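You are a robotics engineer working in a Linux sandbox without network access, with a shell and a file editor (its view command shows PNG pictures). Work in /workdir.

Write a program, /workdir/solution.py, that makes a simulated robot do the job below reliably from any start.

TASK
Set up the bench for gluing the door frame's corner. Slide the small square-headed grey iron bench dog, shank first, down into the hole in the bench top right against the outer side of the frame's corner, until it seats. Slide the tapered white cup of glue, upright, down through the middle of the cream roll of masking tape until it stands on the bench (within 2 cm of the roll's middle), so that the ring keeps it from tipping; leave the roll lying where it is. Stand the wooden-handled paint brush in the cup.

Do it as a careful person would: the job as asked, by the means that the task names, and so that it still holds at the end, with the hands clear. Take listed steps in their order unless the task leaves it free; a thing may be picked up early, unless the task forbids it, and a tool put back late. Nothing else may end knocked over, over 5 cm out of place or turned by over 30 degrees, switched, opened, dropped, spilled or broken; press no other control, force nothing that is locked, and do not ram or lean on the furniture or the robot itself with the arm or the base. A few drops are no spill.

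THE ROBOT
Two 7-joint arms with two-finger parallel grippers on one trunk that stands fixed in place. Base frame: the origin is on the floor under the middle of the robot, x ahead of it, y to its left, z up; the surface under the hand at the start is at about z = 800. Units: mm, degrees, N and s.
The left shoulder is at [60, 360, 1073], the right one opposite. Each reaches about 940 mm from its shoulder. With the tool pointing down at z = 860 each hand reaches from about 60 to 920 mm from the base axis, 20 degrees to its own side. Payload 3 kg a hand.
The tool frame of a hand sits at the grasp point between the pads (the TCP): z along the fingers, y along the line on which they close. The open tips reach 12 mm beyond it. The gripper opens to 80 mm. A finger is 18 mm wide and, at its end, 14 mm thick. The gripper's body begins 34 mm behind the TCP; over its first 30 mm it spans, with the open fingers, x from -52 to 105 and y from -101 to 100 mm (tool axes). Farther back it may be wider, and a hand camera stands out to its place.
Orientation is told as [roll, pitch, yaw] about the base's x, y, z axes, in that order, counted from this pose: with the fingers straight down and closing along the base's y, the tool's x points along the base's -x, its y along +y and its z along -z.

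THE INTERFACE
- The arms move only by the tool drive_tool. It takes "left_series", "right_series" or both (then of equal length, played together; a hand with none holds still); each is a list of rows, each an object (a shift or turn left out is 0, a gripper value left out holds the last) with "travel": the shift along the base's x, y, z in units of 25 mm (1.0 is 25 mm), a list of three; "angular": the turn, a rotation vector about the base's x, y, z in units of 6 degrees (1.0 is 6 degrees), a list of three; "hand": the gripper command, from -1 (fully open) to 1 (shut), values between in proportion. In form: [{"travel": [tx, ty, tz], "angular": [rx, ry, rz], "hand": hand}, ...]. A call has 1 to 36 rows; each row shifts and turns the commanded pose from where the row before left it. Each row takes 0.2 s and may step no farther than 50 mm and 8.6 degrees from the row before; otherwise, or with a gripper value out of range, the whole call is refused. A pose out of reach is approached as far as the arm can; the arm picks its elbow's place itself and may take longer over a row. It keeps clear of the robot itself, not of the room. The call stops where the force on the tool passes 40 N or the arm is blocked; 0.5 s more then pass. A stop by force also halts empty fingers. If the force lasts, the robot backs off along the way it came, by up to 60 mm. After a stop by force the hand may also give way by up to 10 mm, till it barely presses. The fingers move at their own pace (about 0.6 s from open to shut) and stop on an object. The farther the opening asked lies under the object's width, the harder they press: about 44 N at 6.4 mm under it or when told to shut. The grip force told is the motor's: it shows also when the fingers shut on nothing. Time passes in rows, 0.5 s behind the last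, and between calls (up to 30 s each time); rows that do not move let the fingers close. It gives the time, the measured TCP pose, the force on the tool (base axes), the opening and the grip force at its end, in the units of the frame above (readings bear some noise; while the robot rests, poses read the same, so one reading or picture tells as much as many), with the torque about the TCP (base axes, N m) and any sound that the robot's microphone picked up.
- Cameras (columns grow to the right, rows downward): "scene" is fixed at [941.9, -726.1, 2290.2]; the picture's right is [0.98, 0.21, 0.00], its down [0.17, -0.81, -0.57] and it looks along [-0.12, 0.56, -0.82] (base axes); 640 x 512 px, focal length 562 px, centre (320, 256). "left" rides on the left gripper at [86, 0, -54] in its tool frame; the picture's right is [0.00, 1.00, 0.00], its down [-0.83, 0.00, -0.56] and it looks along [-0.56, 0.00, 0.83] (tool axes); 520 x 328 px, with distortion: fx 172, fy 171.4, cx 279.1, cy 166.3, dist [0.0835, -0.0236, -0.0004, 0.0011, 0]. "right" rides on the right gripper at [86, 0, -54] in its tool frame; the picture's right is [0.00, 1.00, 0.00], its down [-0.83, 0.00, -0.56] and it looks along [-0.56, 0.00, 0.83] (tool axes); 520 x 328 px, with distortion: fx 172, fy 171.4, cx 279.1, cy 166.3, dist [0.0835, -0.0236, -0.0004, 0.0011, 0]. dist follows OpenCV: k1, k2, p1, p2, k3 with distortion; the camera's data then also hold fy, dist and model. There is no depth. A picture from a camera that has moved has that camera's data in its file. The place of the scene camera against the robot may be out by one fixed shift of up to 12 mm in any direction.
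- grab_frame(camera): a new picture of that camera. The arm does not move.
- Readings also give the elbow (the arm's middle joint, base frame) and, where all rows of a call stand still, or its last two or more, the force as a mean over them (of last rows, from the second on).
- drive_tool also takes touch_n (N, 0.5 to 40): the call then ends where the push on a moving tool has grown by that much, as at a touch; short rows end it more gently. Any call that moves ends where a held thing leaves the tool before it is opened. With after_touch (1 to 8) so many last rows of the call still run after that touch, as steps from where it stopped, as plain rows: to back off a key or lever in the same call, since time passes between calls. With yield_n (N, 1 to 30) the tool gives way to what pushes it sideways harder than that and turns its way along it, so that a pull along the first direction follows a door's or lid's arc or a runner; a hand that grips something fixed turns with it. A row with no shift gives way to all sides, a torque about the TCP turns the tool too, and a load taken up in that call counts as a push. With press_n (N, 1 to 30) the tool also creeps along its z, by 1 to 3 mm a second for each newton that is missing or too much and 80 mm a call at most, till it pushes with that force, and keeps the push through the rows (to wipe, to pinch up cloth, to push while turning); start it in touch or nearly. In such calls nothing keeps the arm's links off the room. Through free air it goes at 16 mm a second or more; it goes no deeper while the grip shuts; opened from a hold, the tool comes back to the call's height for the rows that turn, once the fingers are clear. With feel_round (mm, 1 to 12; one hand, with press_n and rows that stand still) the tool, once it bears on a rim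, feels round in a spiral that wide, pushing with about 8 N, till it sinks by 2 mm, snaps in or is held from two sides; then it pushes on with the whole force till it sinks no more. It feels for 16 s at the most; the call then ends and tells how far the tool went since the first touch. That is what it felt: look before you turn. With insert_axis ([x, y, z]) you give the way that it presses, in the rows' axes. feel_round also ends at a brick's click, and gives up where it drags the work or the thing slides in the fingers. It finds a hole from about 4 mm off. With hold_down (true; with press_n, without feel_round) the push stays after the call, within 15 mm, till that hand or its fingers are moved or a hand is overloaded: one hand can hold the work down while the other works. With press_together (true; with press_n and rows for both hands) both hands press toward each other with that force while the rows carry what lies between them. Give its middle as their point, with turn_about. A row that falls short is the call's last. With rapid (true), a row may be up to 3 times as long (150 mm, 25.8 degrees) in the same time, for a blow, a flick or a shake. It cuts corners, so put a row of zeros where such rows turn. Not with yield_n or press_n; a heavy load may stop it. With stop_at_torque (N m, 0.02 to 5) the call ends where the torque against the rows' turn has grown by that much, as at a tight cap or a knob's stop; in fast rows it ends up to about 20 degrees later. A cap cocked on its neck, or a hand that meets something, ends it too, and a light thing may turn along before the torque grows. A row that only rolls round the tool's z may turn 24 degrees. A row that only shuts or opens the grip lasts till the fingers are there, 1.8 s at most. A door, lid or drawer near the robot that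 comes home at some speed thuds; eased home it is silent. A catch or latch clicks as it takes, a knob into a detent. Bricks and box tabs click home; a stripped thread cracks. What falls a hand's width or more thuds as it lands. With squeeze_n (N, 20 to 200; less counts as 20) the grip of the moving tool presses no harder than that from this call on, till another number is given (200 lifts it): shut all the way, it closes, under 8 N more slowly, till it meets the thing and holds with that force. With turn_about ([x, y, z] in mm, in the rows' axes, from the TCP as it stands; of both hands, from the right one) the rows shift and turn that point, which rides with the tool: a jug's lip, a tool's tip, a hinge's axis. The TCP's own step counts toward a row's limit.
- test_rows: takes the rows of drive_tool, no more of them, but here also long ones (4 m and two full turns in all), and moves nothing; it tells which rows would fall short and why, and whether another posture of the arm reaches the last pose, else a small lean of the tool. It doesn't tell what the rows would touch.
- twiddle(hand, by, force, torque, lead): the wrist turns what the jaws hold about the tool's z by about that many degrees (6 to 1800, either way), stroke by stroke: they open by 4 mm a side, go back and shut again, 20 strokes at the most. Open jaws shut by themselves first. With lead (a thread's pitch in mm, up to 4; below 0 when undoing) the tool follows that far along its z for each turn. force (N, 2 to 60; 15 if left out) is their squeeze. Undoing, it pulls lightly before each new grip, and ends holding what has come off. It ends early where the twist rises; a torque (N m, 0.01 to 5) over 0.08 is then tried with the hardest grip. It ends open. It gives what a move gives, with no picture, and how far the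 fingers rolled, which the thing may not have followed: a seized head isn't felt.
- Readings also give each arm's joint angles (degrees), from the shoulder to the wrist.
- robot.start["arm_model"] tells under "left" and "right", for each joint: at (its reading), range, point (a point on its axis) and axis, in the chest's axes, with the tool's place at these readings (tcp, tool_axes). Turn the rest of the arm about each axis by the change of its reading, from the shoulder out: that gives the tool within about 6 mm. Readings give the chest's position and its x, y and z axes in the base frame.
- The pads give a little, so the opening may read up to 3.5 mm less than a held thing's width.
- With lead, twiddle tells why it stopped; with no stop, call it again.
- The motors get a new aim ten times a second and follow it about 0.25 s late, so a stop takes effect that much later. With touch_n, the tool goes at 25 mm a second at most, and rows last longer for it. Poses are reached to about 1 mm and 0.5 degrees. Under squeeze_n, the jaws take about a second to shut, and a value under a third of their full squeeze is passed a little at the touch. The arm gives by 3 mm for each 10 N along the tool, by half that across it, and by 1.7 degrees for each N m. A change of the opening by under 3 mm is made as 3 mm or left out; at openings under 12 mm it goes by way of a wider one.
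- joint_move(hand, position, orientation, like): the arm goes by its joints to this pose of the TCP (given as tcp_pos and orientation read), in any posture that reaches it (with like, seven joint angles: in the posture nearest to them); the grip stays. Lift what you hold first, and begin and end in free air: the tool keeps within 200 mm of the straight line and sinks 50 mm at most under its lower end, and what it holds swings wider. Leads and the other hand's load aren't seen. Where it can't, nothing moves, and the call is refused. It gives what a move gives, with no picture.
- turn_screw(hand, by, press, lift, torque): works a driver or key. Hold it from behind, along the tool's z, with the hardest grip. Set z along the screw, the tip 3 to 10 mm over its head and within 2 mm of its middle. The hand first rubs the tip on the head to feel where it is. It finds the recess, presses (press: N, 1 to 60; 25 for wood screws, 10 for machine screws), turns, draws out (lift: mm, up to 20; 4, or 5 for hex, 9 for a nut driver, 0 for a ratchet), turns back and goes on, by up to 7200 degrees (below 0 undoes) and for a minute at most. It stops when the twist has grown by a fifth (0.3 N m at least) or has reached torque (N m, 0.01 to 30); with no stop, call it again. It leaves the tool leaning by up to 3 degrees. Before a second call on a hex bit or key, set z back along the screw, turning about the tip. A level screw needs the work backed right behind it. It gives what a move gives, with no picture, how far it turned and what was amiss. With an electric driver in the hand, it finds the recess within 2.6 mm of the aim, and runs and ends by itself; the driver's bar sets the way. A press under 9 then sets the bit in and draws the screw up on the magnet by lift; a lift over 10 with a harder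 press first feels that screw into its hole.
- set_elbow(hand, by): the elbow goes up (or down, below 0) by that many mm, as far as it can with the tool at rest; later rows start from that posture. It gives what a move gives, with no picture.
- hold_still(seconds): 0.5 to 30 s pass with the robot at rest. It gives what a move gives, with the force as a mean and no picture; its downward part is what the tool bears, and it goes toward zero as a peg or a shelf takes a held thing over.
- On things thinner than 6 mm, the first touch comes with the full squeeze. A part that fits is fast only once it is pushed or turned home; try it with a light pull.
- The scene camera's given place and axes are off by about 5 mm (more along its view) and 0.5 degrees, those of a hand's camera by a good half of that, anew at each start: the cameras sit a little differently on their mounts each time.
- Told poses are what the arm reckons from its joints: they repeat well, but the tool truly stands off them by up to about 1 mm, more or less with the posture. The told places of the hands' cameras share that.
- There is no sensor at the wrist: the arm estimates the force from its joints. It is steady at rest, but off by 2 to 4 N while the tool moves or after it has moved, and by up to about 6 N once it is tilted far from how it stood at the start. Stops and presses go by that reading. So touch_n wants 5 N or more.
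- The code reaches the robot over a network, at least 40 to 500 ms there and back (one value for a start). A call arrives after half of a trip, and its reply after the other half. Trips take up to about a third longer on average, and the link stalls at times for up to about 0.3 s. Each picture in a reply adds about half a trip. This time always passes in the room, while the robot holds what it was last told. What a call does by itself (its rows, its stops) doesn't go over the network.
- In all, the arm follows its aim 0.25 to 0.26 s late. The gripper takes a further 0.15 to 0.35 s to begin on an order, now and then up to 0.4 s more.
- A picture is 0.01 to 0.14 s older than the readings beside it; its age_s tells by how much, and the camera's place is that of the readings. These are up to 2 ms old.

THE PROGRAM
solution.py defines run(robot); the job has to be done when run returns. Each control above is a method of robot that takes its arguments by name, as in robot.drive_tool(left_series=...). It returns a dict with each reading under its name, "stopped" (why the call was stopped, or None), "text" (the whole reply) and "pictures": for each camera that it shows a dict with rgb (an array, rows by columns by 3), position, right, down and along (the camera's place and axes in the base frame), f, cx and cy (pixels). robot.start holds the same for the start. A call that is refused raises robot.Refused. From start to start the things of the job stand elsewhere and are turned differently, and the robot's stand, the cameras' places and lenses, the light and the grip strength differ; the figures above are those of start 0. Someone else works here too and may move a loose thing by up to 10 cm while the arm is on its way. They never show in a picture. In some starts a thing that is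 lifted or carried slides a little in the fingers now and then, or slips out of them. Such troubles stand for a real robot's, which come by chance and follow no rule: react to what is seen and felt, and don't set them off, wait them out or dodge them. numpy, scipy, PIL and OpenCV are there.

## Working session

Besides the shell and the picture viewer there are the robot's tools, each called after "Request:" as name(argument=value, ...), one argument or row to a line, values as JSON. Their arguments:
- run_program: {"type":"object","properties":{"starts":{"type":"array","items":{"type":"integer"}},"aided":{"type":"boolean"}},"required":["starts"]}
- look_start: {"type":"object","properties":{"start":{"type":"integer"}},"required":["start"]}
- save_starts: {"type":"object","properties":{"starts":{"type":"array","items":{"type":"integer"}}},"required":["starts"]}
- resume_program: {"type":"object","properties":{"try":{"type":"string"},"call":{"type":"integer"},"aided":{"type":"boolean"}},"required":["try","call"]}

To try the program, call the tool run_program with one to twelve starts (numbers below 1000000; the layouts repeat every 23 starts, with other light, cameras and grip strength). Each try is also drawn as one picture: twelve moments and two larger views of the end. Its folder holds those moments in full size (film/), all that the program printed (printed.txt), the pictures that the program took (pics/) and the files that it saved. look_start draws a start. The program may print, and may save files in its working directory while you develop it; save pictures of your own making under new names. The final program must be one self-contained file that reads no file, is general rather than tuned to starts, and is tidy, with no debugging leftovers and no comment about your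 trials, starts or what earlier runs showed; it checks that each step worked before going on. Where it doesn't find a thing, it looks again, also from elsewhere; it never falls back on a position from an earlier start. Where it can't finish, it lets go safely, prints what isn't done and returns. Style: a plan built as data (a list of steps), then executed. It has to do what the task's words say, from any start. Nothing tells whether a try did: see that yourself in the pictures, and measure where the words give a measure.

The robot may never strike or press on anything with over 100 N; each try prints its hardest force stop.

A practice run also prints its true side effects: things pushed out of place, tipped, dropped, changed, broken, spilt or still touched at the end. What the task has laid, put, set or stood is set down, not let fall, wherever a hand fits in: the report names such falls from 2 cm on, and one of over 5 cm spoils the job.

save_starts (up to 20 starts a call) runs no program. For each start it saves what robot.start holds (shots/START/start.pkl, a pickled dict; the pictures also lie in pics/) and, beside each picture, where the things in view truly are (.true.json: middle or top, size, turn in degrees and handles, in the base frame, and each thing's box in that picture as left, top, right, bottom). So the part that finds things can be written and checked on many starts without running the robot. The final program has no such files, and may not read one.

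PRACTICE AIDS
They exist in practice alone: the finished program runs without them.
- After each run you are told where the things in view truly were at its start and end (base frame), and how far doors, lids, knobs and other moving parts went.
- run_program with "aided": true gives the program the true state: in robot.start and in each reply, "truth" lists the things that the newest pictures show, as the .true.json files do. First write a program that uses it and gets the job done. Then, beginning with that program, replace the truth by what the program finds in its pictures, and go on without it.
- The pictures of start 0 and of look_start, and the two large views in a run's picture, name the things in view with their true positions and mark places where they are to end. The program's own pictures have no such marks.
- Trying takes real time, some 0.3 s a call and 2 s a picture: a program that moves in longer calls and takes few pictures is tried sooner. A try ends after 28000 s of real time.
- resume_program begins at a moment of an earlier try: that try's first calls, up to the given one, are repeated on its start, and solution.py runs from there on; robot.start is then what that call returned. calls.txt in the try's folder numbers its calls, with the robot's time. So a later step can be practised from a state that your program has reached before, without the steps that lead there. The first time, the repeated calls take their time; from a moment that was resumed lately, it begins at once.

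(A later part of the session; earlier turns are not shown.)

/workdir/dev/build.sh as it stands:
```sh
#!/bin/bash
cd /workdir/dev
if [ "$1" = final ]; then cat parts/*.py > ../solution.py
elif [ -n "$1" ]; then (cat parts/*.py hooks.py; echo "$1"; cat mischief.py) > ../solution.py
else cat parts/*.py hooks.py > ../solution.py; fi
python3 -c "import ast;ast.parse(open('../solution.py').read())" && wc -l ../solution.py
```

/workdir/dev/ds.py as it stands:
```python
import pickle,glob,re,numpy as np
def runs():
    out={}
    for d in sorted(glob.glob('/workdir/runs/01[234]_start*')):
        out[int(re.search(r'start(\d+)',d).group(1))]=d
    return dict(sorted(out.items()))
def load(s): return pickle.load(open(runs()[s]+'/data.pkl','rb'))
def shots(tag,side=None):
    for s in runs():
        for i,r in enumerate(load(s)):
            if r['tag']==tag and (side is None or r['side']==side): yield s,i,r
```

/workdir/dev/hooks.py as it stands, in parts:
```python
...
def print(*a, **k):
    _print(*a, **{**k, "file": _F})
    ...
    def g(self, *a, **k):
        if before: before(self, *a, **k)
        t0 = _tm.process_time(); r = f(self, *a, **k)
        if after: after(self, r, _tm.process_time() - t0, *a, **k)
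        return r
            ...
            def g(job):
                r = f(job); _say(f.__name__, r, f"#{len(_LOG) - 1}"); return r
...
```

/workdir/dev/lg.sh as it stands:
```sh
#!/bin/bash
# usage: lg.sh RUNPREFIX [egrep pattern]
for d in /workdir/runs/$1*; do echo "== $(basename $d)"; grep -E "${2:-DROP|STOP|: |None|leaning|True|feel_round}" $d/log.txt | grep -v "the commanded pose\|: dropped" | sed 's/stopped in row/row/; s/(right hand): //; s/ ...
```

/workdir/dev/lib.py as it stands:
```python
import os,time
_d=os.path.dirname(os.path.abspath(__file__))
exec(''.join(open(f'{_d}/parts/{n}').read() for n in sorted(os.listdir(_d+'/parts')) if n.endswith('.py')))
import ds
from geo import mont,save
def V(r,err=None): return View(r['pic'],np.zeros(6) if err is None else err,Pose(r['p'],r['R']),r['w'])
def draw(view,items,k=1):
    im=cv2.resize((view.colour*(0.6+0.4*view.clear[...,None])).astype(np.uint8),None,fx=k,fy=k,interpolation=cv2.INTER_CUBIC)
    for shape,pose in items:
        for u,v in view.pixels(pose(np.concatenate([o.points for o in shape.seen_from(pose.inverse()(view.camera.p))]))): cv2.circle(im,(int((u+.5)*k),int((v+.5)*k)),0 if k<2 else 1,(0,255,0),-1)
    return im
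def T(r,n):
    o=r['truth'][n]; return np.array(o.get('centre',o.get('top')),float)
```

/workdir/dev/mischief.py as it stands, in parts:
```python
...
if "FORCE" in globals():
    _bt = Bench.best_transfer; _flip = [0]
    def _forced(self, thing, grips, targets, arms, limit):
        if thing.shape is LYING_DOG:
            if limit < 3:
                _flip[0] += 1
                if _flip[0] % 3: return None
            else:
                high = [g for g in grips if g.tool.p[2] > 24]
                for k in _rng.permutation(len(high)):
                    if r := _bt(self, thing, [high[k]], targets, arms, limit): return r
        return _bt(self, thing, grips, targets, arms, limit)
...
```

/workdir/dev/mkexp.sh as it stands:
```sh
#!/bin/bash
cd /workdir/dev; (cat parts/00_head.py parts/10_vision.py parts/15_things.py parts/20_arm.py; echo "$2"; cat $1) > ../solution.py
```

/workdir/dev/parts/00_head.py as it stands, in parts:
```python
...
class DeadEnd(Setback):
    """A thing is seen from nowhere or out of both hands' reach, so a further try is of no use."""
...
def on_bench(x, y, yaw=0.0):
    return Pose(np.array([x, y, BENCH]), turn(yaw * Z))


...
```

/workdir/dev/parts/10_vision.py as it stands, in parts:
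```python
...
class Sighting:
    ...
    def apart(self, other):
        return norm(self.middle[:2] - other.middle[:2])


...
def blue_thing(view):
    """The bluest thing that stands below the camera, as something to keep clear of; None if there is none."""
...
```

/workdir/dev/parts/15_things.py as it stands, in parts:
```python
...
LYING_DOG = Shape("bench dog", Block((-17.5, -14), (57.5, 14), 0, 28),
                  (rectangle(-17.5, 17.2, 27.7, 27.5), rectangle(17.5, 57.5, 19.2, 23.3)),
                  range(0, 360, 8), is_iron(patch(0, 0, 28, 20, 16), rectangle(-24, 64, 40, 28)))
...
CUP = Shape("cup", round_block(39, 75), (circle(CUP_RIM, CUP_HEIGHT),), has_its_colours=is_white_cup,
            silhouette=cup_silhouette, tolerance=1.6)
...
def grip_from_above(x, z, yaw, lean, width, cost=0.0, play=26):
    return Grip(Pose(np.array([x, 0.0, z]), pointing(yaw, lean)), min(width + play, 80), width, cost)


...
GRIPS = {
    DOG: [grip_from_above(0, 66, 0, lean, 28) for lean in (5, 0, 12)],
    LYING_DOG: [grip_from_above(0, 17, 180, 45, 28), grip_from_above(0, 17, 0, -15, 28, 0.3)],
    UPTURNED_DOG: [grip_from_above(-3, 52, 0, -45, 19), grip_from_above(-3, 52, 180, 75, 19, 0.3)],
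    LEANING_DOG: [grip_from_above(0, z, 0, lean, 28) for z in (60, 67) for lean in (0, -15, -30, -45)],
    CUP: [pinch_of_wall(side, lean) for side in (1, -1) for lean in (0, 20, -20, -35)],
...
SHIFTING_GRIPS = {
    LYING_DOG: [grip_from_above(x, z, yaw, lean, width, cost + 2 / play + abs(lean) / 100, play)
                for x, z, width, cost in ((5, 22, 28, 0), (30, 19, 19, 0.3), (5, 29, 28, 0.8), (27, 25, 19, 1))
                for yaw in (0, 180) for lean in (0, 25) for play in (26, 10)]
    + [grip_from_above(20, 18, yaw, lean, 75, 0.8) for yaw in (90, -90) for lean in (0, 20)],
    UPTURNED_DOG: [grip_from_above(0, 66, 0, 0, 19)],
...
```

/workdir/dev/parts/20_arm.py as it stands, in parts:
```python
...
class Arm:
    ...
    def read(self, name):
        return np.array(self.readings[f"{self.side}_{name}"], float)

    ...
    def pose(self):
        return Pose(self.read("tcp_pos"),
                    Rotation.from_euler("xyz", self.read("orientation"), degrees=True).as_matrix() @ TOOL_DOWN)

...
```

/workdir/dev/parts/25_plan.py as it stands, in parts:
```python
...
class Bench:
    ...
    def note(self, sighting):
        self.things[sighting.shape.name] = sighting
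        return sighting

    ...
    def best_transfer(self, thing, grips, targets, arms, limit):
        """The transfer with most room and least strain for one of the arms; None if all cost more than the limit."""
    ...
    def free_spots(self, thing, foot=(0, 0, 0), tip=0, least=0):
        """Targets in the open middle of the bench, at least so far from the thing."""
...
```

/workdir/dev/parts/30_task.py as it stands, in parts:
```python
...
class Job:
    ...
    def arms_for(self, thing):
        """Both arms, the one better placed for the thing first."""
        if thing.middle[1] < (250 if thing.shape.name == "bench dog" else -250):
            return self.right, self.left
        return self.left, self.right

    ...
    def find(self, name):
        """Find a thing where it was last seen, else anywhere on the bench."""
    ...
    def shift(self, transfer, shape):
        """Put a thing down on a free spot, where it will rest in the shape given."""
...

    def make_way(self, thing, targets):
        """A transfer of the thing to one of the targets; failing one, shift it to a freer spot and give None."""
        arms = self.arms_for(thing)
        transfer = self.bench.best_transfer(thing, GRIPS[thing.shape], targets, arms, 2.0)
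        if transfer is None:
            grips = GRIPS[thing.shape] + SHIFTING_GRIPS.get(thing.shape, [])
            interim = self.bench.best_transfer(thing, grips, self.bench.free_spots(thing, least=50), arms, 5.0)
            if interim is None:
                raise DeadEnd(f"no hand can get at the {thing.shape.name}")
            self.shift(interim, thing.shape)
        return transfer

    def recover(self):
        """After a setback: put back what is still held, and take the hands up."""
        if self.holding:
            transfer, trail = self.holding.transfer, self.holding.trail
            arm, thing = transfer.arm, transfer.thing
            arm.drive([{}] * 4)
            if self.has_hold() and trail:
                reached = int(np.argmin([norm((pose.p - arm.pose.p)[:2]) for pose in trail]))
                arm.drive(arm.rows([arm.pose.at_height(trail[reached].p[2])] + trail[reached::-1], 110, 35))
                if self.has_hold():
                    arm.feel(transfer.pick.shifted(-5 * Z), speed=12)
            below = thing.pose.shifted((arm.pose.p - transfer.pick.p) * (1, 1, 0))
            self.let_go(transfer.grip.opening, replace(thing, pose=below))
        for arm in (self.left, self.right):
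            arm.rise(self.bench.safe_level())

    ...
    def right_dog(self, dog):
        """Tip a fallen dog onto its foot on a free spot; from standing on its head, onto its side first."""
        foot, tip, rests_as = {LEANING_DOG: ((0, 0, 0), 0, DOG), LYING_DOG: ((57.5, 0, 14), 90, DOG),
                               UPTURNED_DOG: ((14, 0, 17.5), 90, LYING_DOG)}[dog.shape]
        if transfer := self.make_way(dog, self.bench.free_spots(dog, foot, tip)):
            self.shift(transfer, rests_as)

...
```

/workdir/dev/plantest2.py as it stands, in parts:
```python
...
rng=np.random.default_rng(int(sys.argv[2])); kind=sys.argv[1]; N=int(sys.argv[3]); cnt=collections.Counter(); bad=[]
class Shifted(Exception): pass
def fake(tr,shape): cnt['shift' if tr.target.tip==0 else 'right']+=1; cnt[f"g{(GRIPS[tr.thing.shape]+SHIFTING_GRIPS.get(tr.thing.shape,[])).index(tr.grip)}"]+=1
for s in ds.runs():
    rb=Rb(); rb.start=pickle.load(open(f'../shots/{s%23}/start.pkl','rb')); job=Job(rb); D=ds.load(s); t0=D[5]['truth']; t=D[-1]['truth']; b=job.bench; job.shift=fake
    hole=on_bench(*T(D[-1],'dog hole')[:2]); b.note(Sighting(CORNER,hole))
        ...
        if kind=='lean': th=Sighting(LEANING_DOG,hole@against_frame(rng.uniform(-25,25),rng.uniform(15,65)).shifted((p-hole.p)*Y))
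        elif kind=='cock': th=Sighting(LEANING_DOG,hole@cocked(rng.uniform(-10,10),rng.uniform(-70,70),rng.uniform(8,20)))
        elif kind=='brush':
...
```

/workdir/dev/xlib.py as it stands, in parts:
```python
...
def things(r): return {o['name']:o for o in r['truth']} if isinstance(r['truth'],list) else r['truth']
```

```bash
cd /workdir/dev; r=$(ls ../runs | tail -1 | cut -c1-3); ./lg.sh $r "DROP|STOP|Not done|Done|nowhere|seated True|leaning|feel_round|did not|met some|moved|not in|short|grip (1[89]|2.|3.) |lowered|no hand" 95 | cut -c1-95
```

```text
== 037_start2
[122] DROP bench dog row 11 [574.0, -80.0, 814.0] tilt 90 yaw -174.0
[142] plan right grip 25 yaw -84 swing 0 tip 0 to [440.  -80.8 800. ] q [ 23.  35.  13. 106. -3
[166] lowered dz -0.1 [-0.7 -0.1 -3.7] held err [ 0.9 -0.4 -0. ] tilt 90
[179] plan right grip 29 yaw -84 swing 0 tip 0 to [ 440.  -170.8  800. ] q [ 14.  15.  18. 145.
seat the bench dog in the hole: the bench dog is not in the fingers
[233] lowered dz 0.1 [ 1.4 -0.7 -3.5] held err [ 0.9  0.3 -0.4] tilt 0
[263] DROP bench dog row 8 [531.0, -121.0, 814.0] tilt 90 yaw 173.0
[285] plan right grip 19 yaw 83 swing 0 tip 0 to [ 440.  -125.8  800. ] q [ 13.  20.  12. 133. 
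[309] lowered dz 0.0 [ 0.8 -0.5 -2.5] held err [-0.3  0.6  0. ] tilt 90
[322] plan right grip 25 yaw 83 swing 0 tip 0 to [ 440.  -215.8  800. ] q [ 15.  13.  19. 147. 
[345] lowered dz 0.0 [ 0.6 -0.8 -2.9] held err [ 0.8 -1.7 -0. ] tilt 90
[387] lowered dz -1.4 [-0.3 -3.4 -3.2] held err [ 0.1  0.3 -1.9] tilt 0
[434] dog_is_seated True #44
Done: the dog is seated, the cup stands in the roll and the brush in the cup.
== 037_start27
[135] DROP bench dog row 7 [588.0, -212.0, 814.0] tilt 90 yaw -159.0
seat the bench dog in the hole: no hand can get at the bench dog
Not done: seat the bench dog in the hole.
== 037_start28
[134] DROP bench dog row 7 [539.0, -114.0, 814.0] tilt 90 yaw -147.0
[147] plan right grip 30 yaw -58 swing 0 tip 0 to [490.   95.1 800. ] q [ 13.  23.  12. 129. -1
[167] STOP [538.4 -97.9 876.9] row 5 the held thing left the tool; the comma
[188] plan right grip 18 yaw -13 swing 0 tip 0 to [ 440.  -309.9  800. ] q [ 13.  19.  10. 135.
[210] lowered dz 0.0 [-0.4  0.2 -2.7] held err [ 0.7 -0.3 -0. ] tilt 90
seat the bench dog in the hole: the bench dog has moved
[257] plan right grip 19 yaw -27 swing 0 tip 0 to [ 440.  -309.9  800. ] q [ -0.   8.  -1. 153.
[277] DROP bench dog row 8 [450.0, -348.0, 814.0] tilt 90 yaw 160.0
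[289] plan right grip 21 yaw -14 swing 0 tip 0 to [ 440.  -264.9  800. ] q [  0.  12.   0. 143.
[309] lowered dz 0.5 [-0.6  0.2 -2.4] held err [1.8 0.9 0.5] tilt 90
[354] lowered dz 1.0 [-0.7  2.6 -2.4] held err [2.  0.5 0.5] tilt 0
[415] dog_is_seated True #39
Done: the dog is seated, the cup stands in the roll and the brush in the cup.
== 037_start43
[129] DROP bench dog row 4 [515.0, -394.0, 814.0] tilt 90 yaw -156.0
[142] plan right grip 37 yaw -148 swing -30 tip 0 to [ 440.  -259.9  800. ] q [ -1.  15.  -6. 1
[169] lowered dz 0.1 [-1.9  0.4 -3.4] held err [0.3 0.7 0.1] tilt 90
[183] plan left grip 31 yaw -178 swing 0 tip 0 to [ 440.  -169.9  800. ] q [ 44.  49.  21.  85.
[214] lowered dz 0.0 [ 1.  -0.1 -4. ] held err [0.9 0.1 0. ] tilt 90
[259] lowered dz 1.3 [ 1.8  1.3 -3. ] held err [0.6 1.2 0.8] tilt 0
[291] DROP bench dog row 8 [536.0, -13.0, 837.0] tilt 180 yaw 65.0
[335] lowered dz -0.8 [-0.8 -1.1 -2.3] held err [ 0.9 -1.1 -0.8] tilt 90
[349] plan right grip 21 yaw 63 swing 0 tip 0 to [ 440.  -124.9  800. ] q [ 25.  28.  19. 117. 
[374] lowered dz 0.3 [-1.7 -0.4 -3. ] held err [0.3 1.2 0.3] tilt 90
[387] plan right grip 21 yaw 63 swing 0 tip 0 to [ 440.  -214.9  800. ] q [ 19.  20.  16. 130. 
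seat the bench dog in the hole: the bench dog has moved
[450] lowered dz 0.2 [ 2.4  0.6 -5.5] held err [ 1.7 -0.8 -0.3] tilt 0
[507] dog_is_seated True #44
Done: the dog is seated, the cup stands in the roll and the brush in the cup.
== 037_start45
[198] DROP bench dog row 4 [541.0, -332.0, 814.0] tilt 90 yaw 94.0
[211] plan right grip 22 yaw -85 swing 0 tip 0 to [ 440.  -224.4  800. ] q [  2.  16.   3. 141.
seat the bench dog in the hole: the bench dog has moved
[237] plan right grip 19 yaw -74 swing 0 tip 0 to [ 440.  -224.4  800. ] q [  8.  21.   3. 132.
seat the bench dog in the hole: the hand met something on its way down to the bench dog
[267] plan right grip 23 yaw -74 swing 0 tip 0 to [ 440.  -179.4  800. ] q [  5.  21.   6. 132.
[294] lowered dz 0.2 [ 0.4  1.  -2.2] held err [-0.5  0.5  0.3] tilt 90
[309] plan right grip 29 yaw -74 swing 0 tip 0 to [ 440.  -269.4  800. ] q [  8.  11.  10. 148.
seat the bench dog in the hole: the hand met something on its way down to the bench dog
[337] plan right grip 32 yaw -74 swing 0 tip 0 to [ 440.  -269.4  800. ] q [ 15.  12.  12. 146.
seat the bench dog in the hole: the bench dog is not in the fingers
[393] DROP bench dog row 6 [491.0, -211.0, 814.0] tilt 90 yaw 151.0
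[409] plan right grip 28 yaw -119 swing 0 tip 0 to [ 440.  -179.4  800. ] q [ 10.  14.  13. 146
seat the bench dog in the hole: the bench dog is not in the fingers
[443] plan left grip 18 yaw -119 swing 0 tip 0 to [ 440.  -179.4  800. ] q [ 36.  47.  20.  87.
[476] lowered dz -0.1 [ 0.   1.3 -1.6] held err [-1.   0.2 -0.1] tilt 90
[524] lowered dz 1.6 [ 0.4  1.8 -6.3] held err [ 0.9 -0.3  1.1] tilt 0
[580] dog_is_seated True #53
Done: the dog is seated, the cup stands in the roll and the brush in the cup.
```

```bash
cd /workdir/dev; python3 - <<'E'
def edit(p,*pairs):
    s=open(p).read()
    for a,b in pairs:
        assert s.count(a)==1,(p,a,s.count(a)); s=s.replace(a,b)
    open(p,'w').write(s)
p='parts/15_things.py'; s=open(p).read()
a=s[s.index('    LYING_DOG: [grip_from_above(x, z, yaw, lean, width'):s.index('    + [grip_from_above(20, 18')]
edit(p,(a,'''    LYING_DOG: [grip_from_above(x, z, yaw, 0, width, cost + 2 / play, play) for yaw in (0, 180) for play in (26, 10)
                for x, z, width, cost in ((5, 22, 28, 0), (5, 29, 28, 0.6), (32, 19, 19, 0.3))]
'''))
p='parts/30_task.py'; s=open(p).read()
a=s[s.index('    def make_way'):s.index('    def recover')]
edit(p,(a,'''    def shift_aside(self, thing):
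        """Shift a thing to a freer spot; tell whether a hand could get at it."""
        grips = GRIPS[thing.shape] + SHIFTING_GRIPS.get(thing.shape, [])
        spots = self.bench.free_spots(thing, least=50)
        transfer = self.bench.best_transfer(thing, grips, spots, self.arms_for(thing), 5.0)
        if transfer:
            self.shift(transfer, thing.shape)
        return transfer is not None

    def make_way(self, thing, targets):
        """A transfer of the thing to one of the targets; failing one, make room for it and give None."""
        transfer = self.bench.best_transfer(thing, GRIPS[thing.shape], targets, self.arms_for(thing), 2.0)
        if transfer or self.shift_aside(thing):
            return transfer
        hemmed_in = thing.shape.name == "bench dog" and thing.apart(self.bench.things["cup"]) < 180
        if not (hemmed_in and self.shift_aside(self.find("cup"))):
            raise DeadEnd(f"no hand can get at the {thing.shape.name}")
        return None

'''))
edit('plantest2.py',("job.shift=fake","job.shift=fake; job.find=lambda n:b.things[n]"),("def fake(tr,shape): ","def fake(tr,shape):\n    if shape is CUP: cnt['CUP']+=1; old=b.things['cup']; b.note(Sighting(CUP,on_bench(*tr.target.point[:2]))); print('cup',(old.pose.p-hole.p)[:2],'->',(tr.target.point-hole.p)[:2]); job.right_dog(th); b.note(old); return\n    "),
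("        elif kind=='cock'","        elif kind=='tight': th=Sighting(LYING_DOG,on_bench(hole.p[0]-rng.uniform(-15,70),hole.p[1]+rng.uniform(-330,60),rng.uniform(0,360)))\n        elif kind=='cock'"))
E
(python3 plantest2.py tight 1 14 > /tmp/a.txt 2>&1 & python3 plantest2.py lie 1 8 > /tmp/b.txt 2>&1; wait); cat /tmp/a.txt /tmp/b.txt
```

```text
cup [-95. -25.] -> [-158.   90.]
cup [-95. -25.] -> [-158.  -90.]
cup [-95.  11.] -> [-158. -180.]
tight {'CUP': 3, 'NONE': 7, 'g0': 38, 'g1': 8, 'g10': 22, 'g11': 20, 'g12': 3, 'g13': 8, 'g14': 15, 'g15': 11, 'g16': 27, 'g17': 15, 'g2': 30, 'g3': 2, 'g4': 7, 'g5': 13, 'g7': 9, 'g8': 85, 'g9': 2, 'right': 45, 'shift': 270} 5:[ -25. -279.]y157t0 5:[ -42. -293.]y-164t0 9:[ -32. -262.]y178t0 9:[  -9. -311.]y77t0 10:[ -27. -283.]y141t0 11:[ -42. -243.]y172t0 15:[ -36. -306.]y157t0
cup [-95. -25.] -> [-158.   90.]
lie {'CUP': 1, 'NONE': 2, 'g0': 56, 'g1': 16, 'g10': 6, 'g11': 5, 'g13': 3, 'g14': 2, 'g15': 7, 'g16': 10, 'g17': 5, 'g2': 16, 'g4': 1, 'g5': 13, 'g7': 2, 'g8': 40, 'right': 72, 'shift': 110} 20:[ -45. -411.]y-165t0 22:[ -27. -235.]y153t0
```

```bash
cd /workdir/dev; python3 - <<'E'
def edit(p,*pairs):
    s=open(p).read()
    for a,b in pairs:
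        assert s.count(a)==1,(p,a,s.count(a)); s=s.replace(a,b)
    open(p,'w').write(s)
edit('parts/15_things.py',('''    + [grip_from_above(20, 18, yaw''','''    + [grip_from_above(3, z, yaw, 0, 28, z / 25, 24) for yaw in (25, -25, 155, -155) for z in (22, 29)]
    + [grip_from_above(20, 18, yaw'''))
E
(python3 plantest2.py tight 1 14 > /tmp/a.txt 2>&1 & python3 plantest2.py lie 1 8 > /tmp/b.txt 2>&1; wait); cat /tmp/a.txt /tmp/b.txt; python3 - <<'E'
from lib import *
for s in ds.runs()[:8]:
    D=ds.load(s); b=blue_thing(V(D[0])); print(s%23,(b.pose.p-T(D[-1],'dog hole'))[:2].round(),(2*np.array(b.shape.block.high)).round(),round(b.yaw))
print(next(r['truth']['tape measure'] for r in D if 'tape measure' in r['truth']))
E
```

```text
cup [-95. -25.] -> [-158.   90.]
cup [-95. -25.] -> [-158.  -90.]
cup [-95.  11.] -> [-158. -180.]
tight {'CUP': 3, 'NONE': 3, 'g0': 38, 'g1': 7, 'g10': 22, 'g11': 18, 'g12': 3, 'g13': 8, 'g14': 4, 'g16': 3, 'g17': 1, 'g18': 2, 'g19': 2, 'g2': 30, 'g20': 3, 'g21': 1, 'g22': 13, 'g23': 9, 'g24': 27, 'g25': 13, 'g3': 2, 'g4': 7, 'g5': 12, 'g7': 8, 'g8': 84, 'g9': 2, 'right': 45, 'shift': 274} 9:[  -9. -311.]y77t0 10:[ -27. -283.]y141t0 15:[ -36. -306.]y157t0
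cup [-95. -25.] -> [-158.   90.]
lie {'CUP': 1, 'NONE': 2, 'g0': 56, 'g1': 16, 'g10': 6, 'g11': 5, 'g13': 3, 'g14': 1, 'g16': 1, 'g18': 2, 'g2': 16, 'g21': 1, 'g22': 2, 'g23': 7, 'g24': 8, 'g25': 5, 'g4': 1, 'g5': 11, 'g7': 2, 'g8': 39, 'right': 72, 'shift': 110} 20:[ -45. -411.]y-165t0 22:[ -27. -235.]y153t0Traceback (most recent call last):
  File "<stdin>", line 2, in <module>
KeyError: slice(None, 8, None)
```

```bash
cd /workdir/dev; python3 - <<'E'
from lib import *
import pickle,glob
for d in sorted(glob.glob('../runs/029*'))[:12]:
    D=pickle.load(open(d+'/data.pkl','rb')); r=[r for r in D if r['tag'].endswith('survey/look_out')][-1]; b=blue_thing(V(r,r['err'])); h=r['things']['frame'][1]
    print((b.pose.p-h)[:2].round(),(2*np.array(b.shape.block.high)).round(),round(b.yaw),end=' | ')
print(next(r['truth']['tape measure'] for r in D if 'tape measure' in r['truth']),h)
E
```

```text
[ -61. -361.] [74. 54.] 90 | [ -60. -363.] [80. 52.] 90 | [ -61. -360.] [76. 50.] 90 | [ -62. -362.] [70. 52.] 90 | [ -61. -362.] [72. 50.] 90 | [ -60. -362.] [68. 48.] 90 | [ -61. -360.] [50. 83.] 7 | [ -62. -362.] [70. 52.] 90 | [ -62. -361.] [50. 83.] 6 | [ -60. -364.] [68. 50.] 90 | [ -62. -362.] [70. 52.] 90 | [ -62. -361.] [74. 52.] 90 | {'name': 'tape measure', 'centre': [537.0, -490.0, 833.0], 'size': [72.0, 32.0, 67.0], 'yaw': -90.0, 'tilt': 1, 'foot_top_z': [800.0, 867.0]} [ 598.36518887 -130.23335917  800.        ]
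```

```bash
cd /workdir/dev; python3 - <<'E'
p='mischief.py'; s=open(p).read()
s=s.replace("high = [g for g in grips if g.tool.p[2] > 24]","high = [g for g in grips if g.tool.p[0] == 3]")
s=s.replace("""        if thing.shape is LYING_DOG:
            if limit < 3:""","""        if thing.shape.name == "bench dog" and thing.apart(self.things["cup"]) < 180 and _flip[1] < 2:
            _flip[1] += 1; return None
        if thing.shape is LYING_DOG:
            if limit < 3:""").replace("_flip = [0]","_flip = [0, 0]")
open(p,'w').write(s)
E
./build.sh 'DROPS={"bench dog":2}; ROWS=(5,12); TWIST=(10,30); FORCE=1'
```

```text
1636 ../solution.py
```

Request:
run_program(
  starts=[27,28,46,31],
  aided=true,
)

```text
start 27: the program ran to its end; ended at 788 s after 447 calls; force stops 0; side effects: none; picture: runs/038_start27/film.png
truly, at the start (base frame, mm): iron bench dog middle [581.0, -384.0, 837.0], turned 48.0 degrees; dog hole top [598.0, -130.0, 760.0], turned -90.0 degrees; glue cup middle [503.0, -155.0, 838.0], turned -84.0 degrees; bench end top [1080.0, 500.0, 800.0], turned -90.0 degrees; paint brush middle [311.0, 230.0, 808.0], turned -151.0 degrees; masking tape middle [661.0, 336.0, 812.0], turned -90.0 degrees; tape measure middle [537.0, -490.0, 833.0], turned -90.0 degrees; brush water pot middle [890.0, 470.0, 847.0], turned -90.0 degrees
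truly, at the end (base frame, mm): iron bench dog middle [598.0, -131.0, 797.0], turned 91.0 degrees; dog hole top [598.0, -130.0, 760.0], turned -90.0 degrees; glue cup middle [662.0, 336.0, 838.0], turned -85.0 degrees; bench end top [1080.0, 500.0, 800.0], turned -90.0 degrees; paint brush middle [634.0, 322.0, 908.0], turned 27.0 degrees; packing block middle [450.0, 650.0, 820.0], turned -90.0 degrees; packing block middle [300.0, 650.0, 820.0], turned -90.0 degrees; tape measure middle [537.0, -490.0, 833.0], turned -90.0 degrees

start 28: the program ran to its end; ended at 503 s after 298 calls; force stops 0; side effects: none; picture: runs/038_start28/film.png
truly, at the start (base frame, mm): iron bench dog middle [462.0, -296.0, 837.0], turned -126.0 degrees; dog hole top [598.0, -130.0, 760.0], turned -90.0 degrees; glue cup middle [450.0, -89.0, 838.0], turned -15.0 degrees; bench end top [1080.0, 500.0, 800.0], turned -90.0 degrees; paint brush middle [462.0, 348.0, 808.0], turned 137.0 degrees; tape measure middle [537.0, -490.0, 833.0], turned -90.0 degrees; masking tape middle [662.0, 223.0, 812.0], turned -90.0 degrees
truly, at the end (base frame, mm): iron bench dog middle [597.0, -130.0, 797.0], turned 90.0 degrees; dog hole top [598.0, -130.0, 760.0], turned -90.0 degrees; glue cup middle [666.0, 223.0, 838.0], turned -14.0 degrees; bench end top [1080.0, 500.0, 800.0], turned -90.0 degrees; paint brush middle [642.0, 244.0, 908.0], turned -42.0 degrees; packing block middle [450.0, 650.0, 820.0], turned -90.0 degrees; packing block middle [300.0, 650.0, 820.0], turned -90.0 degrees; tape measure middle [537.0, -490.0, 833.0], turned -90.0 degrees

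start 46: the program ran to its end; ended at 666 s after 455 calls; force stops 0; side effects: none; picture: runs/038_start46/film.png
truly, at the start (base frame, mm): iron bench dog middle [454.0, -259.0, 837.0], turned 21.0 degrees; dog hole top [598.0, -80.0, 760.0], turned -90.0 degrees; glue cup middle [455.0, -90.0, 838.0], turned 171.0 degrees; bench end top [1080.0, 550.0, 800.0], turned -90.0 degrees; paint brush middle [452.0, 206.0, 808.0], turned 174.0 degrees; masking tape middle [777.0, 303.0, 812.0], turned -90.0 degrees; tape measure middle [537.0, -440.0, 833.0], turned -90.0 degrees
truly, at the end (base frame, mm): iron bench dog middle [598.0, -80.0, 797.0], turned 90.0 degrees; dog hole top [598.0, -80.0, 760.0], turned -90.0 degrees; glue cup middle [779.0, 303.0, 838.0], turned 175.0 degrees; bench end top [1080.0, 550.0, 800.0], turned -90.0 degrees; paint brush middle [764.0, 332.0, 908.0], turned -62.0 degrees; packing block middle [450.0, 700.0, 820.0], turned -90.0 degrees; packing block middle [300.0, 700.0, 820.0], turned -90.0 degrees; tape measure middle [537.0, -440.0, 833.0], turned -90.0 degrees

start 31: the program ran to its end; ended at 813 s after 415 calls; force stops 0; side effects: none; picture: runs/038_start31/film.png
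truly, at the start (base frame, mm): iron bench dog middle [523.0, -331.0, 837.0], turned -92.0 degrees; dog hole top [598.0, -130.0, 760.0], turned -90.0 degrees; glue cup middle [503.0, -119.0, 838.0], turned 127.0 degrees; bench end top [1080.0, 500.0, 800.0], turned -90.0 degrees; paint brush middle [478.0, 99.0, 808.0], turned 131.0 degrees; tape measure middle [537.0, -490.0, 833.0], turned -90.0 degrees
truly, at the end (base frame, mm): iron bench dog middle [598.0, -130.0, 797.0], turned 0.0 degrees; dog hole top [598.0, -130.0, 760.0], turned -90.0 degrees; glue cup middle [830.0, 325.0, 838.0], turned 128.0 degrees; bench end top [1080.0, 500.0, 800.0], turned -90.0 degrees; paint brush middle [808.0, 348.0, 908.0], turned -47.0 degrees; packing block middle [450.0, 650.0, 820.0], turned -90.0 degrees; packing block middle [300.0, 650.0, 820.0], turned -90.0 degrees; tape measure middle [537.0, -490.0, 833.0], turned -90.0 degrees
```

```bash
cd /workdir/dev; r=$(ls ../runs | tail -1 | cut -c1-3); ./lg.sh $r "DROP|STOP|Not done|Done|nowhere|seated True|leaning|feel_round|did not|met some|moved|not in|short|grip (1[4-9]|2[01]) |lowered|no hand|confirm CUP|checking|stands" 95 | cut -c1-85
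```

```text
== 038_start27
[134] DROP bench dog row 6 [595.0, -246.0, 814.0] tilt 90 yaw 86.0
[165] confirm CUP [ 502.6 -154.2] yaw -0 sup 0.97 err [-0.4  0.8] #18
[187] lowered dz 0.1 [-0.6 -2.4  0. ] held err [ 0.1 -0.1 -0.4] tilt 1
[232] lowered dz -0.5 [ 0.1 -1.1 -0.4] held err [ 0.8  0.3 -0.5] tilt 90
[243] plan right grip 21 yaw -87 swing 0 tip 0 to [440.   94.5 800. ] q [ 24.  30.  1
[270] lowered dz 0.7 [ 1.9 -1.4 -0.8] held err [-7.1 -2.7  0.7] tilt 90
seat the bench dog in the hole: the bench dog has moved
[311] plan right grip 14 yaw -46 swing 0 tip 0 to [490.   49.5 800. ] q [ 32.  37.  1
[333] lowered dz -0.2 [ 2.7 -1.5 -0.7] held err [ 2.5 -9.2 -0.2] tilt 90
[344] plan right grip 19 yaw -20 swing 0 tip 0 to [440.   94.5 800. ] q [ 24.  30.  1
[372] lowered dz 0.5 [1.  0.  1.9] held err [1.5 8.4 0.6] tilt 90
[416] lowered dz 0.2 [ 1.4 -1.4  0. ] held err [-0.1 -0.5 -0.3] tilt 0
[452] DROP bench dog row 10 [552.0, -24.0, 814.0] tilt 90 yaw -3.0
[476] plan right grip 20 yaw 176 swing 0 tip 0 to [490.   49.5 800. ] q [ 20.  32.  1
[498] lowered dz -0.3 [ 1.4 -1.2 -0.4] held err [-5.5  5.6 -0.3] tilt 90
[509] plan right grip 15 yaw -159 swing 0 tip 0 to [440.   94.5 800. ] q [  23.   31.
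[538] lowered dz 1.7 [ 2.5 -2.5 -1.4] held err [-2.8  7.9  1.8] tilt 90
[584] lowered dz 1.0 [ 1.7 -1.3 -0.6] held err [-1.3 -0.1  0.5] tilt 0
[637] dog_is_seated True #57
[664] confirm CUP [ 440.4 -130. ] yaw -0 sup 0.98 err [-0.6  1. ] #61
[691] lowered dz 1.2 [0.  1.1 0.8] held err [0.2 0.  0.4] tilt 0
[699] cup_stands True #66
[752] lowered dz 1.1 [ 2.  -2.2  1.9] held err [-0.3 -0.4  1.1] tilt 90
[784] brush_stands True #76
Done: the dog is seated, the cup stands in the roll and the brush in the cup.
== 038_start28
[135] DROP bench dog row 6 [502.0, -229.0, 839.0] tilt 26 yaw -112.0
[147] plan right grip 14 yaw 124 swing 0 tip 0 to [ 440. -310.  800.] q [   5.   21. 
[172] DROP bench dog row 11 [441.0, -318.0, 814.0] tilt 90 yaw -25.0
[189] plan right grip 21 yaw 155 swing 0 tip 0 to [ 440. -265.  800.] q [  3.   6.   
[210] lowered dz 0.4 [ 0.1 -0.6 -2.7] held err [1.7 6.9 0.4] tilt 89
[237] confirm CUP [450.6 -89. ] yaw -0 sup 0.97 err [0.6 0. ] #24
[258] lowered dz 4.3 [-0.6 -0.3 -0.5] held err [ 0.7 -0.3  3.8] tilt 1
[306] lowered dz 1.0 [-0.2 -0.8 -2.8] held err [-0.5  1.   0.5] tilt 0
[361] dog_is_seated True #34
[384] confirm CUP [439.5 -40.7] yaw -0 sup 0.98 err [0.5 0.3] #38
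[410] lowered dz 1.0 [-0.3  1.1  0.4] held err [ 0.8 -0.8  0.5] tilt 0
[419] cup_stands True #43
[462] lowered dz 0.2 [0.6 4.5 2.9] held err [-0.6 -0.2  0.1] tilt 91
[498] brush_stands True #55
Done: the dog is seated, the cup stands in the roll and the brush in the cup.
== 038_start31
[149] DROP bench dog row 5 [564.0, -294.0, 814.0] tilt 90 yaw 8.0
[168] plan right grip 16 yaw -179 swing 0 tip 0 to [ 440.  -309.9  800. ] q [   2.   
[199] lowered dz 0.2 [ 1.1 -0.4 -1.4] held err [-3.2 -6.5  0.2] tilt 90
[218] plan right grip 16 yaw 155 swing 0 tip 0 to [ 490.  -264.9  800. ] q [   3.    
[248] lowered dz 0.4 [ 2.4 -1.2 -1.8] held err [-6.6 -2.9  0.5] tilt 90
[284] confirm CUP [ 502.8 -118.6] yaw -0 sup 0.98 err [-0.2  0.4] #25
[308] lowered dz -0.1 [ 0.  -0.1  1.9] held err [-0.1 -1.  -0.4] tilt 2
[361] lowered dz 0.3 [ 1.  -2.3  2.6] held err [-0.2  0.1 -0.2] tilt 0
[400] DROP bench dog row 5 [550.0, -189.0, 837.0] tilt 180 yaw -72.0
[449] lowered dz 0.1 [ 1.3 -3.1 -1.7] held err [-0.2 -0.5  0.1] tilt 90
[465] plan right grip 17 yaw 109 swing 0 tip 0 to [ 490.  -264.9  800. ] q [  4.   5.
[495] lowered dz 0.4 [ 1.6 -2.3  0.5] held err [-8.4 -0.2  0.4] tilt 90
[511] plan right grip 21 yaw 83 swing 0 tip 0 to [ 440.  -309.9  800. ] q [  8.  11. 
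[539] lowered dz 0.7 [ 2.  -0.7 -1.2] held err [6.  3.1 0.7] tilt 90
[591] lowered dz 1.9 [ 2.4 -0.5 -6.9] held err [ 0.3 -0.3  1.4] tilt 0
[655] dog_is_seated True #50
[685] confirm CUP [440.3 -84.3] yaw -0 sup 0.99 err [0.3 0.7] #54
[716] lowered dz 0.6 [0.1 0.  0.3] held err [-0.1  0.5 -0.1] tilt 0
[725] cup_stands True #59
[775] lowered dz -0.4 [0.6 1.7 2.8] held err [-1.  -0.  -0.4] tilt 90
[805] brush_stands True #69
Done: the dog is seated, the cup stands in the roll and the brush in the cup.
== 038_start46
[122] confirm CUP [455.7 -90.3] yaw -0 sup 0.95 err [ 0.7 -0.3] #15
[142] lowered dz 0.1 [-0.1  0.   0.4] held err [ 0.3 -1.2 -0.5] tilt 1
[173] DROP bench dog row 10 [541.0, -111.0, 814.0] tilt 90 yaw 68.0
[194] plan right grip 16 yaw -152 swing 0 tip 0 to [ 440.  -260.5  800. ] q [  13.   
[218] DROP bench dog row 7 [474.0, -190.0, 814.0] tilt 90 yaw 7.0
[235] plan right grip 21 yaw -173 swing 0 tip 0 to [ 440.  -260.5  800. ] q [ 11.  14
[251] STOP [ 437.  -260.2  856.7] row 1 the held thing left the tool; the comma
[278] STOP [ 444.  -258.6  866.1] row 6 the held thing left the tool; the comma
[290] plan right grip 20 yaw -170 swing 0 tip 0 to [ 440.  -305.5  800. ] q [  8.   9
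[313] lowered dz 0.2 [-0.8 -1.2 -2.7] held err [-6.4  4.8  0.2] tilt 90
[323] plan right grip 21 yaw -145 swing 0 tip 0 to [ 440.  -215.5  800. ] q [  4.   5
[340] STOP [ 440.6 -289.3  856. ] row 5 the held thing left the tool; the comma
[380] lowered dz 1.2 [-2.6 -1.2  0.8] held err [0.6 0.9 0.7] tilt 0
[428] dog_is_seated True #45
[452] confirm CUP [440.7 -35.5] yaw -0 sup 0.97 err [0.7 0.5] #49
[477] lowered dz 1.4 [0.  1.2 0.5] held err [ 0.1 -0.5  1. ] tilt 1
[484] cup_stands True #54
[509] STOP [511.6 235.5 895.1] row 6 the held thing left the tool; the comman
[513] brush_stands False #58
[521] cup_stands True #60
[544] STOP [513.9 222.1 871.2] row 4 the held thing left the tool; the comman
[548] brush_stands False #64
[556] cup_stands True #66
[581] STOP [514.3 220.  869.1] row 4 the held thing left the tool; the comman
[586] brush_stands False #70
[595] cup_stands True #72
[636] lowered dz -2.7 [-0.8  2.8 -0.8] held err [ 1.9 -2.9 -2.7] tilt 87
[660] brush_stands True #82
Done: the dog is seated, the cup stands in the roll and the brush in the cup.
```

```bash
cd /workdir/dev; ./build.sh final; awk 'length>120{print FILENAME":"FNR": "length}' parts/*.py; python3 -m pyflakes ../solution.py 2>&1 | head; python3 - <<'E'
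import ast,re,collections
src=open('/workdir/solution.py').read(); t=ast.parse(src)
names=set()
for n in ast.walk(t):
    if isinstance(n,(ast.FunctionDef,ast.ClassDef)): names.add(n.name)
    if isinstance(n,ast.Name) and isinstance(n.ctx,ast.Store): names.add(n.id)
    if isinstance(n,ast.Attribute) and isinstance(n.ctx,ast.Store): names.add(n.attr)
    if isinstance(n,ast.arg): names.add(n.arg)
print('used once:',[n for n in sorted(names) if len(re.findall(r'\b'+re.escape(n)+r'\b',src))<2])
L=src.split('\n')
for i,l in enumerate(L):
    if l.startswith('# -----'): print(i,[x=='' for x in L[i-3:i]],l[66:])
E
sed -n '/^class Job/,/def calibrate/p' ../solution.py | sed -n '95,150p'; sed -n '/^# The grips by which/,/^SYMMETRY/p' ../solution.py
```

```text
1489 ../solution.py
parts/10_vision.py:205: 121
parts/15_things.py:141: 122
parts/15_things.py:162: 121
python3.13: No module named pyflakes
used once: ['__add__', '__call__', '__matmul__']
32 [False, True, True]  geometry
97 [False, True, True]  pictures
165 [False, True, True]  finding things by their outlines
411 [False, False, True]  the things on the bench
619 [False, True, True]  arms
803 [False, False, True]  room on the bench, and ways across it
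966 [False, False, True]  the job
        guesses, tried = [], []
        for lookout in lookouts:
            guesses += self.plausible(self.look_out(*lookout), name)
            for guess in best_attested(guesses):
                worth_it = guess.support > 0.8 or (lookout is lookouts[-1] and len(tried) < 5)
                if worth_it and all(guess.apart(other) > 40 for other in tried):
                    tried.append(guess)
                    if found := self.confirm(guess):
                        return found
        raise DeadEnd(f"the {name} is nowhere to be seen")

    def find_dog(self):
        """Find the dog. If it is not where it was, or seems to overhang the frame, it may be leaning."""
        corner, last = self.bench.things["frame"].pose, self.bench.things.get("bench dog")
        if last:
            dog = self.confirm(last)
            if dog and CORNER.block.sideways((corner.inverse() @ dog.pose)(dog.shape.block.points())).min() > -3:
                return dog
            y = min(corner.inverse()((dog or last).middle)[1], FRAME_END)
            views = [self.look_at(self.right, corner([0, y + shift, 35]), 210) for shift in (-55, 55)]
            rests = [rest.shifted(along * Y) for rest in AGAINST_FRAME for along in np.arange(y - 100, y + 100, 4)]
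            leaning = best_tilted(views, LEANING_DOG, [corner @ rest for rest in rests + COCKED])
            if leaning.support > 0.45:
                return self.bench.note(leaning)
        return self.find("bench dog")

    def find_brush(self):
        """Find the brush. If it does not lie flat where it was, one of its ends may have come to rest on something."""
        last = self.bench.things["brush"]
        flat = self.confirm(last)
        if flat and flat.support > 0.8:
            return flat
        middle = (flat or last).middle
        with suppress(OutOfReach):
            views = [self.look_at(self.arms_for(last)[0], middle + shift * Y, 280) for shift in (-55, 55)]
            poses = [pose @ propped_up(tilt).shifted((along, across, 0)) for view in views
                     for pose in candidates(view, BRUSH, 2) for tilt in range(-24, 25, 6)
                     for along in range(-16, 17, 4) for across in range(-12, 13, 4)]
            brush = best_tilted(views, BRUSH, poses) if poses else None
            if brush and brush.support > 0.6 and (not flat or brush.tilt > 3):
                return self.bench.note(brush)
        return flat or self.find("brush")

    def calibrate(self, arm, corner, views):
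# The grips by which a thing can be put where it belongs, or tipped over on the way there.
GRIPS = {
    DOG: [grip_from_above(0, 66, 0, lean, 28) for lean in (5, 0, 12)],
    LYING_DOG: [grip_from_above(0, 17, 180, 45, 28), grip_from_above(0, 17, 0, -15, 28, 0.3)],
    UPTURNED_DOG: [grip_from_above(-3, 52, 0, -45, 19), grip_from_above(-3, 52, 180, 75, 19, 0.3)],
    LEANING_DOG: [grip_from_above(0, z, 0, lean, 28) for z in (60, 67) for lean in (0, -15, -30, -45)],
    CUP: [pinch_of_wall(side, lean) for side in (1, -1) for lean in (0, 20, -20, -35)],
    BRUSH: [grip_from_above(0, 15, 180, 15, 23), grip_from_above(0, 14.5, 180, 5, 23, 0.1),
            grip_from_above(0, 14.5, 0, -10, 23, 0.3)],
}
# Further grips, good only for shifting a thing to a freer spot.
SHIFTING_GRIPS = {
    LYING_DOG: [grip_from_above(x, z, yaw, 0, width, cost + 2 / play, play) for yaw in (0, 180) for play in (26, 10)
                for x, z, width, cost in ((5, 22, 28, 0), (5, 29, 28, 0.6), (32, 19, 19, 0.3))]
    + [grip_from_above(3, z, yaw, 0, 28, z / 25, 24) for yaw in (25, -25, 155, -155) for z in (22, 29)]
    + [grip_from_above(20, 18, yaw, lean, 75, 0.8) for yaw in (90, -90) for lean in (0, 20)],
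    UPTURNED_DOG: [grip_from_above(0, 66, 0, 0, 19)],
    LEANING_DOG: [grip_from_above(0, z, 0, lean, 28, 0.3, 12) for z in (60, 67) for lean in (0, -20, -40, -60)],
    BRUSH: [grip_from_above(x, 14.5, yaw, 0, width, 0.3) for x, width in ((-38, 30), (75, 50)) for yaw in (0, 180)],
}
# The least turn about its own z axis after which a thing looks the same.
SYMMETRY = {DOG: 90, UPTURNED_DOG: 90, LEANING_DOG: 90, CUP: 30}
```

```bash
cd /workdir; ls; ls dev dev/parts; cat dev/build.sh; wc -l dev/parts/*; awk 'length>120{print FILENAME": "FNR": "length}' dev/parts/*.py
```

```text
dev
pics
runs
shots
solution.py
start0
dev:
F.pkl
a.png
b.png
blue.py
build.sh
cams.py
col.py
collect.py
dims.py
dims2.py
dims3.py
dims4.py
dims5.py
ds.py
err.pkl
ev.pkl
ev.py
exp_rel.py
exp_rel2.py
geo.py
h0.png
hooks.py
kin.py
lg.sh
lib.py
live.py
m0.png
m1.png
m2.png
m3.png
mischief.py
mkexp.sh
parts
parts_v1
plantest.py
plantest2.py
show.py
summ.py
t1.py
t10.py
t11.py
t12.py
t13.py
t14.py
t15.py
t16.py
t17.py
t18.py
t19.py
t2.py
t20.py
t21.py
t22.py
t23.py
t24.py
t25.py
t26.py
t27.py
t28.py
t29.py
t3.py
t30.py
t31.py
t32.py
t33.py
t4.py
t5.py
t6.py
t7.py
t8.py
t9.py
wire.py
xlib.py

dev/parts:
00_head.py
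10_vision.py
15_things.py
20_arm.py
25_plan.py
30_task.py
#!/bin/bash
cd /workdir/dev
if [ "$1" = final ]; then cat parts/*.py > ../solution.py
elif [ -n "$1" ]; then (cat parts/*.py hooks.py; echo "$1"; cat mischief.py) > ../solution.py
else cat parts/*.py hooks.py > ../solution.py; fi
python3 -c "import ast;ast.parse(open('../solution.py').read())" && wc -l ../solution.py
   96 dev/parts/00_head.py
  314 dev/parts/10_vision.py
  209 dev/parts/15_things.py
  183 dev/parts/20_arm.py
  163 dev/parts/25_plan.py
  524 dev/parts/30_task.py
 1489 total
dev/parts/10_vision.py: 205: 121
dev/parts/15_things.py: 141: 122
dev/parts/15_things.py: 162: 121
```

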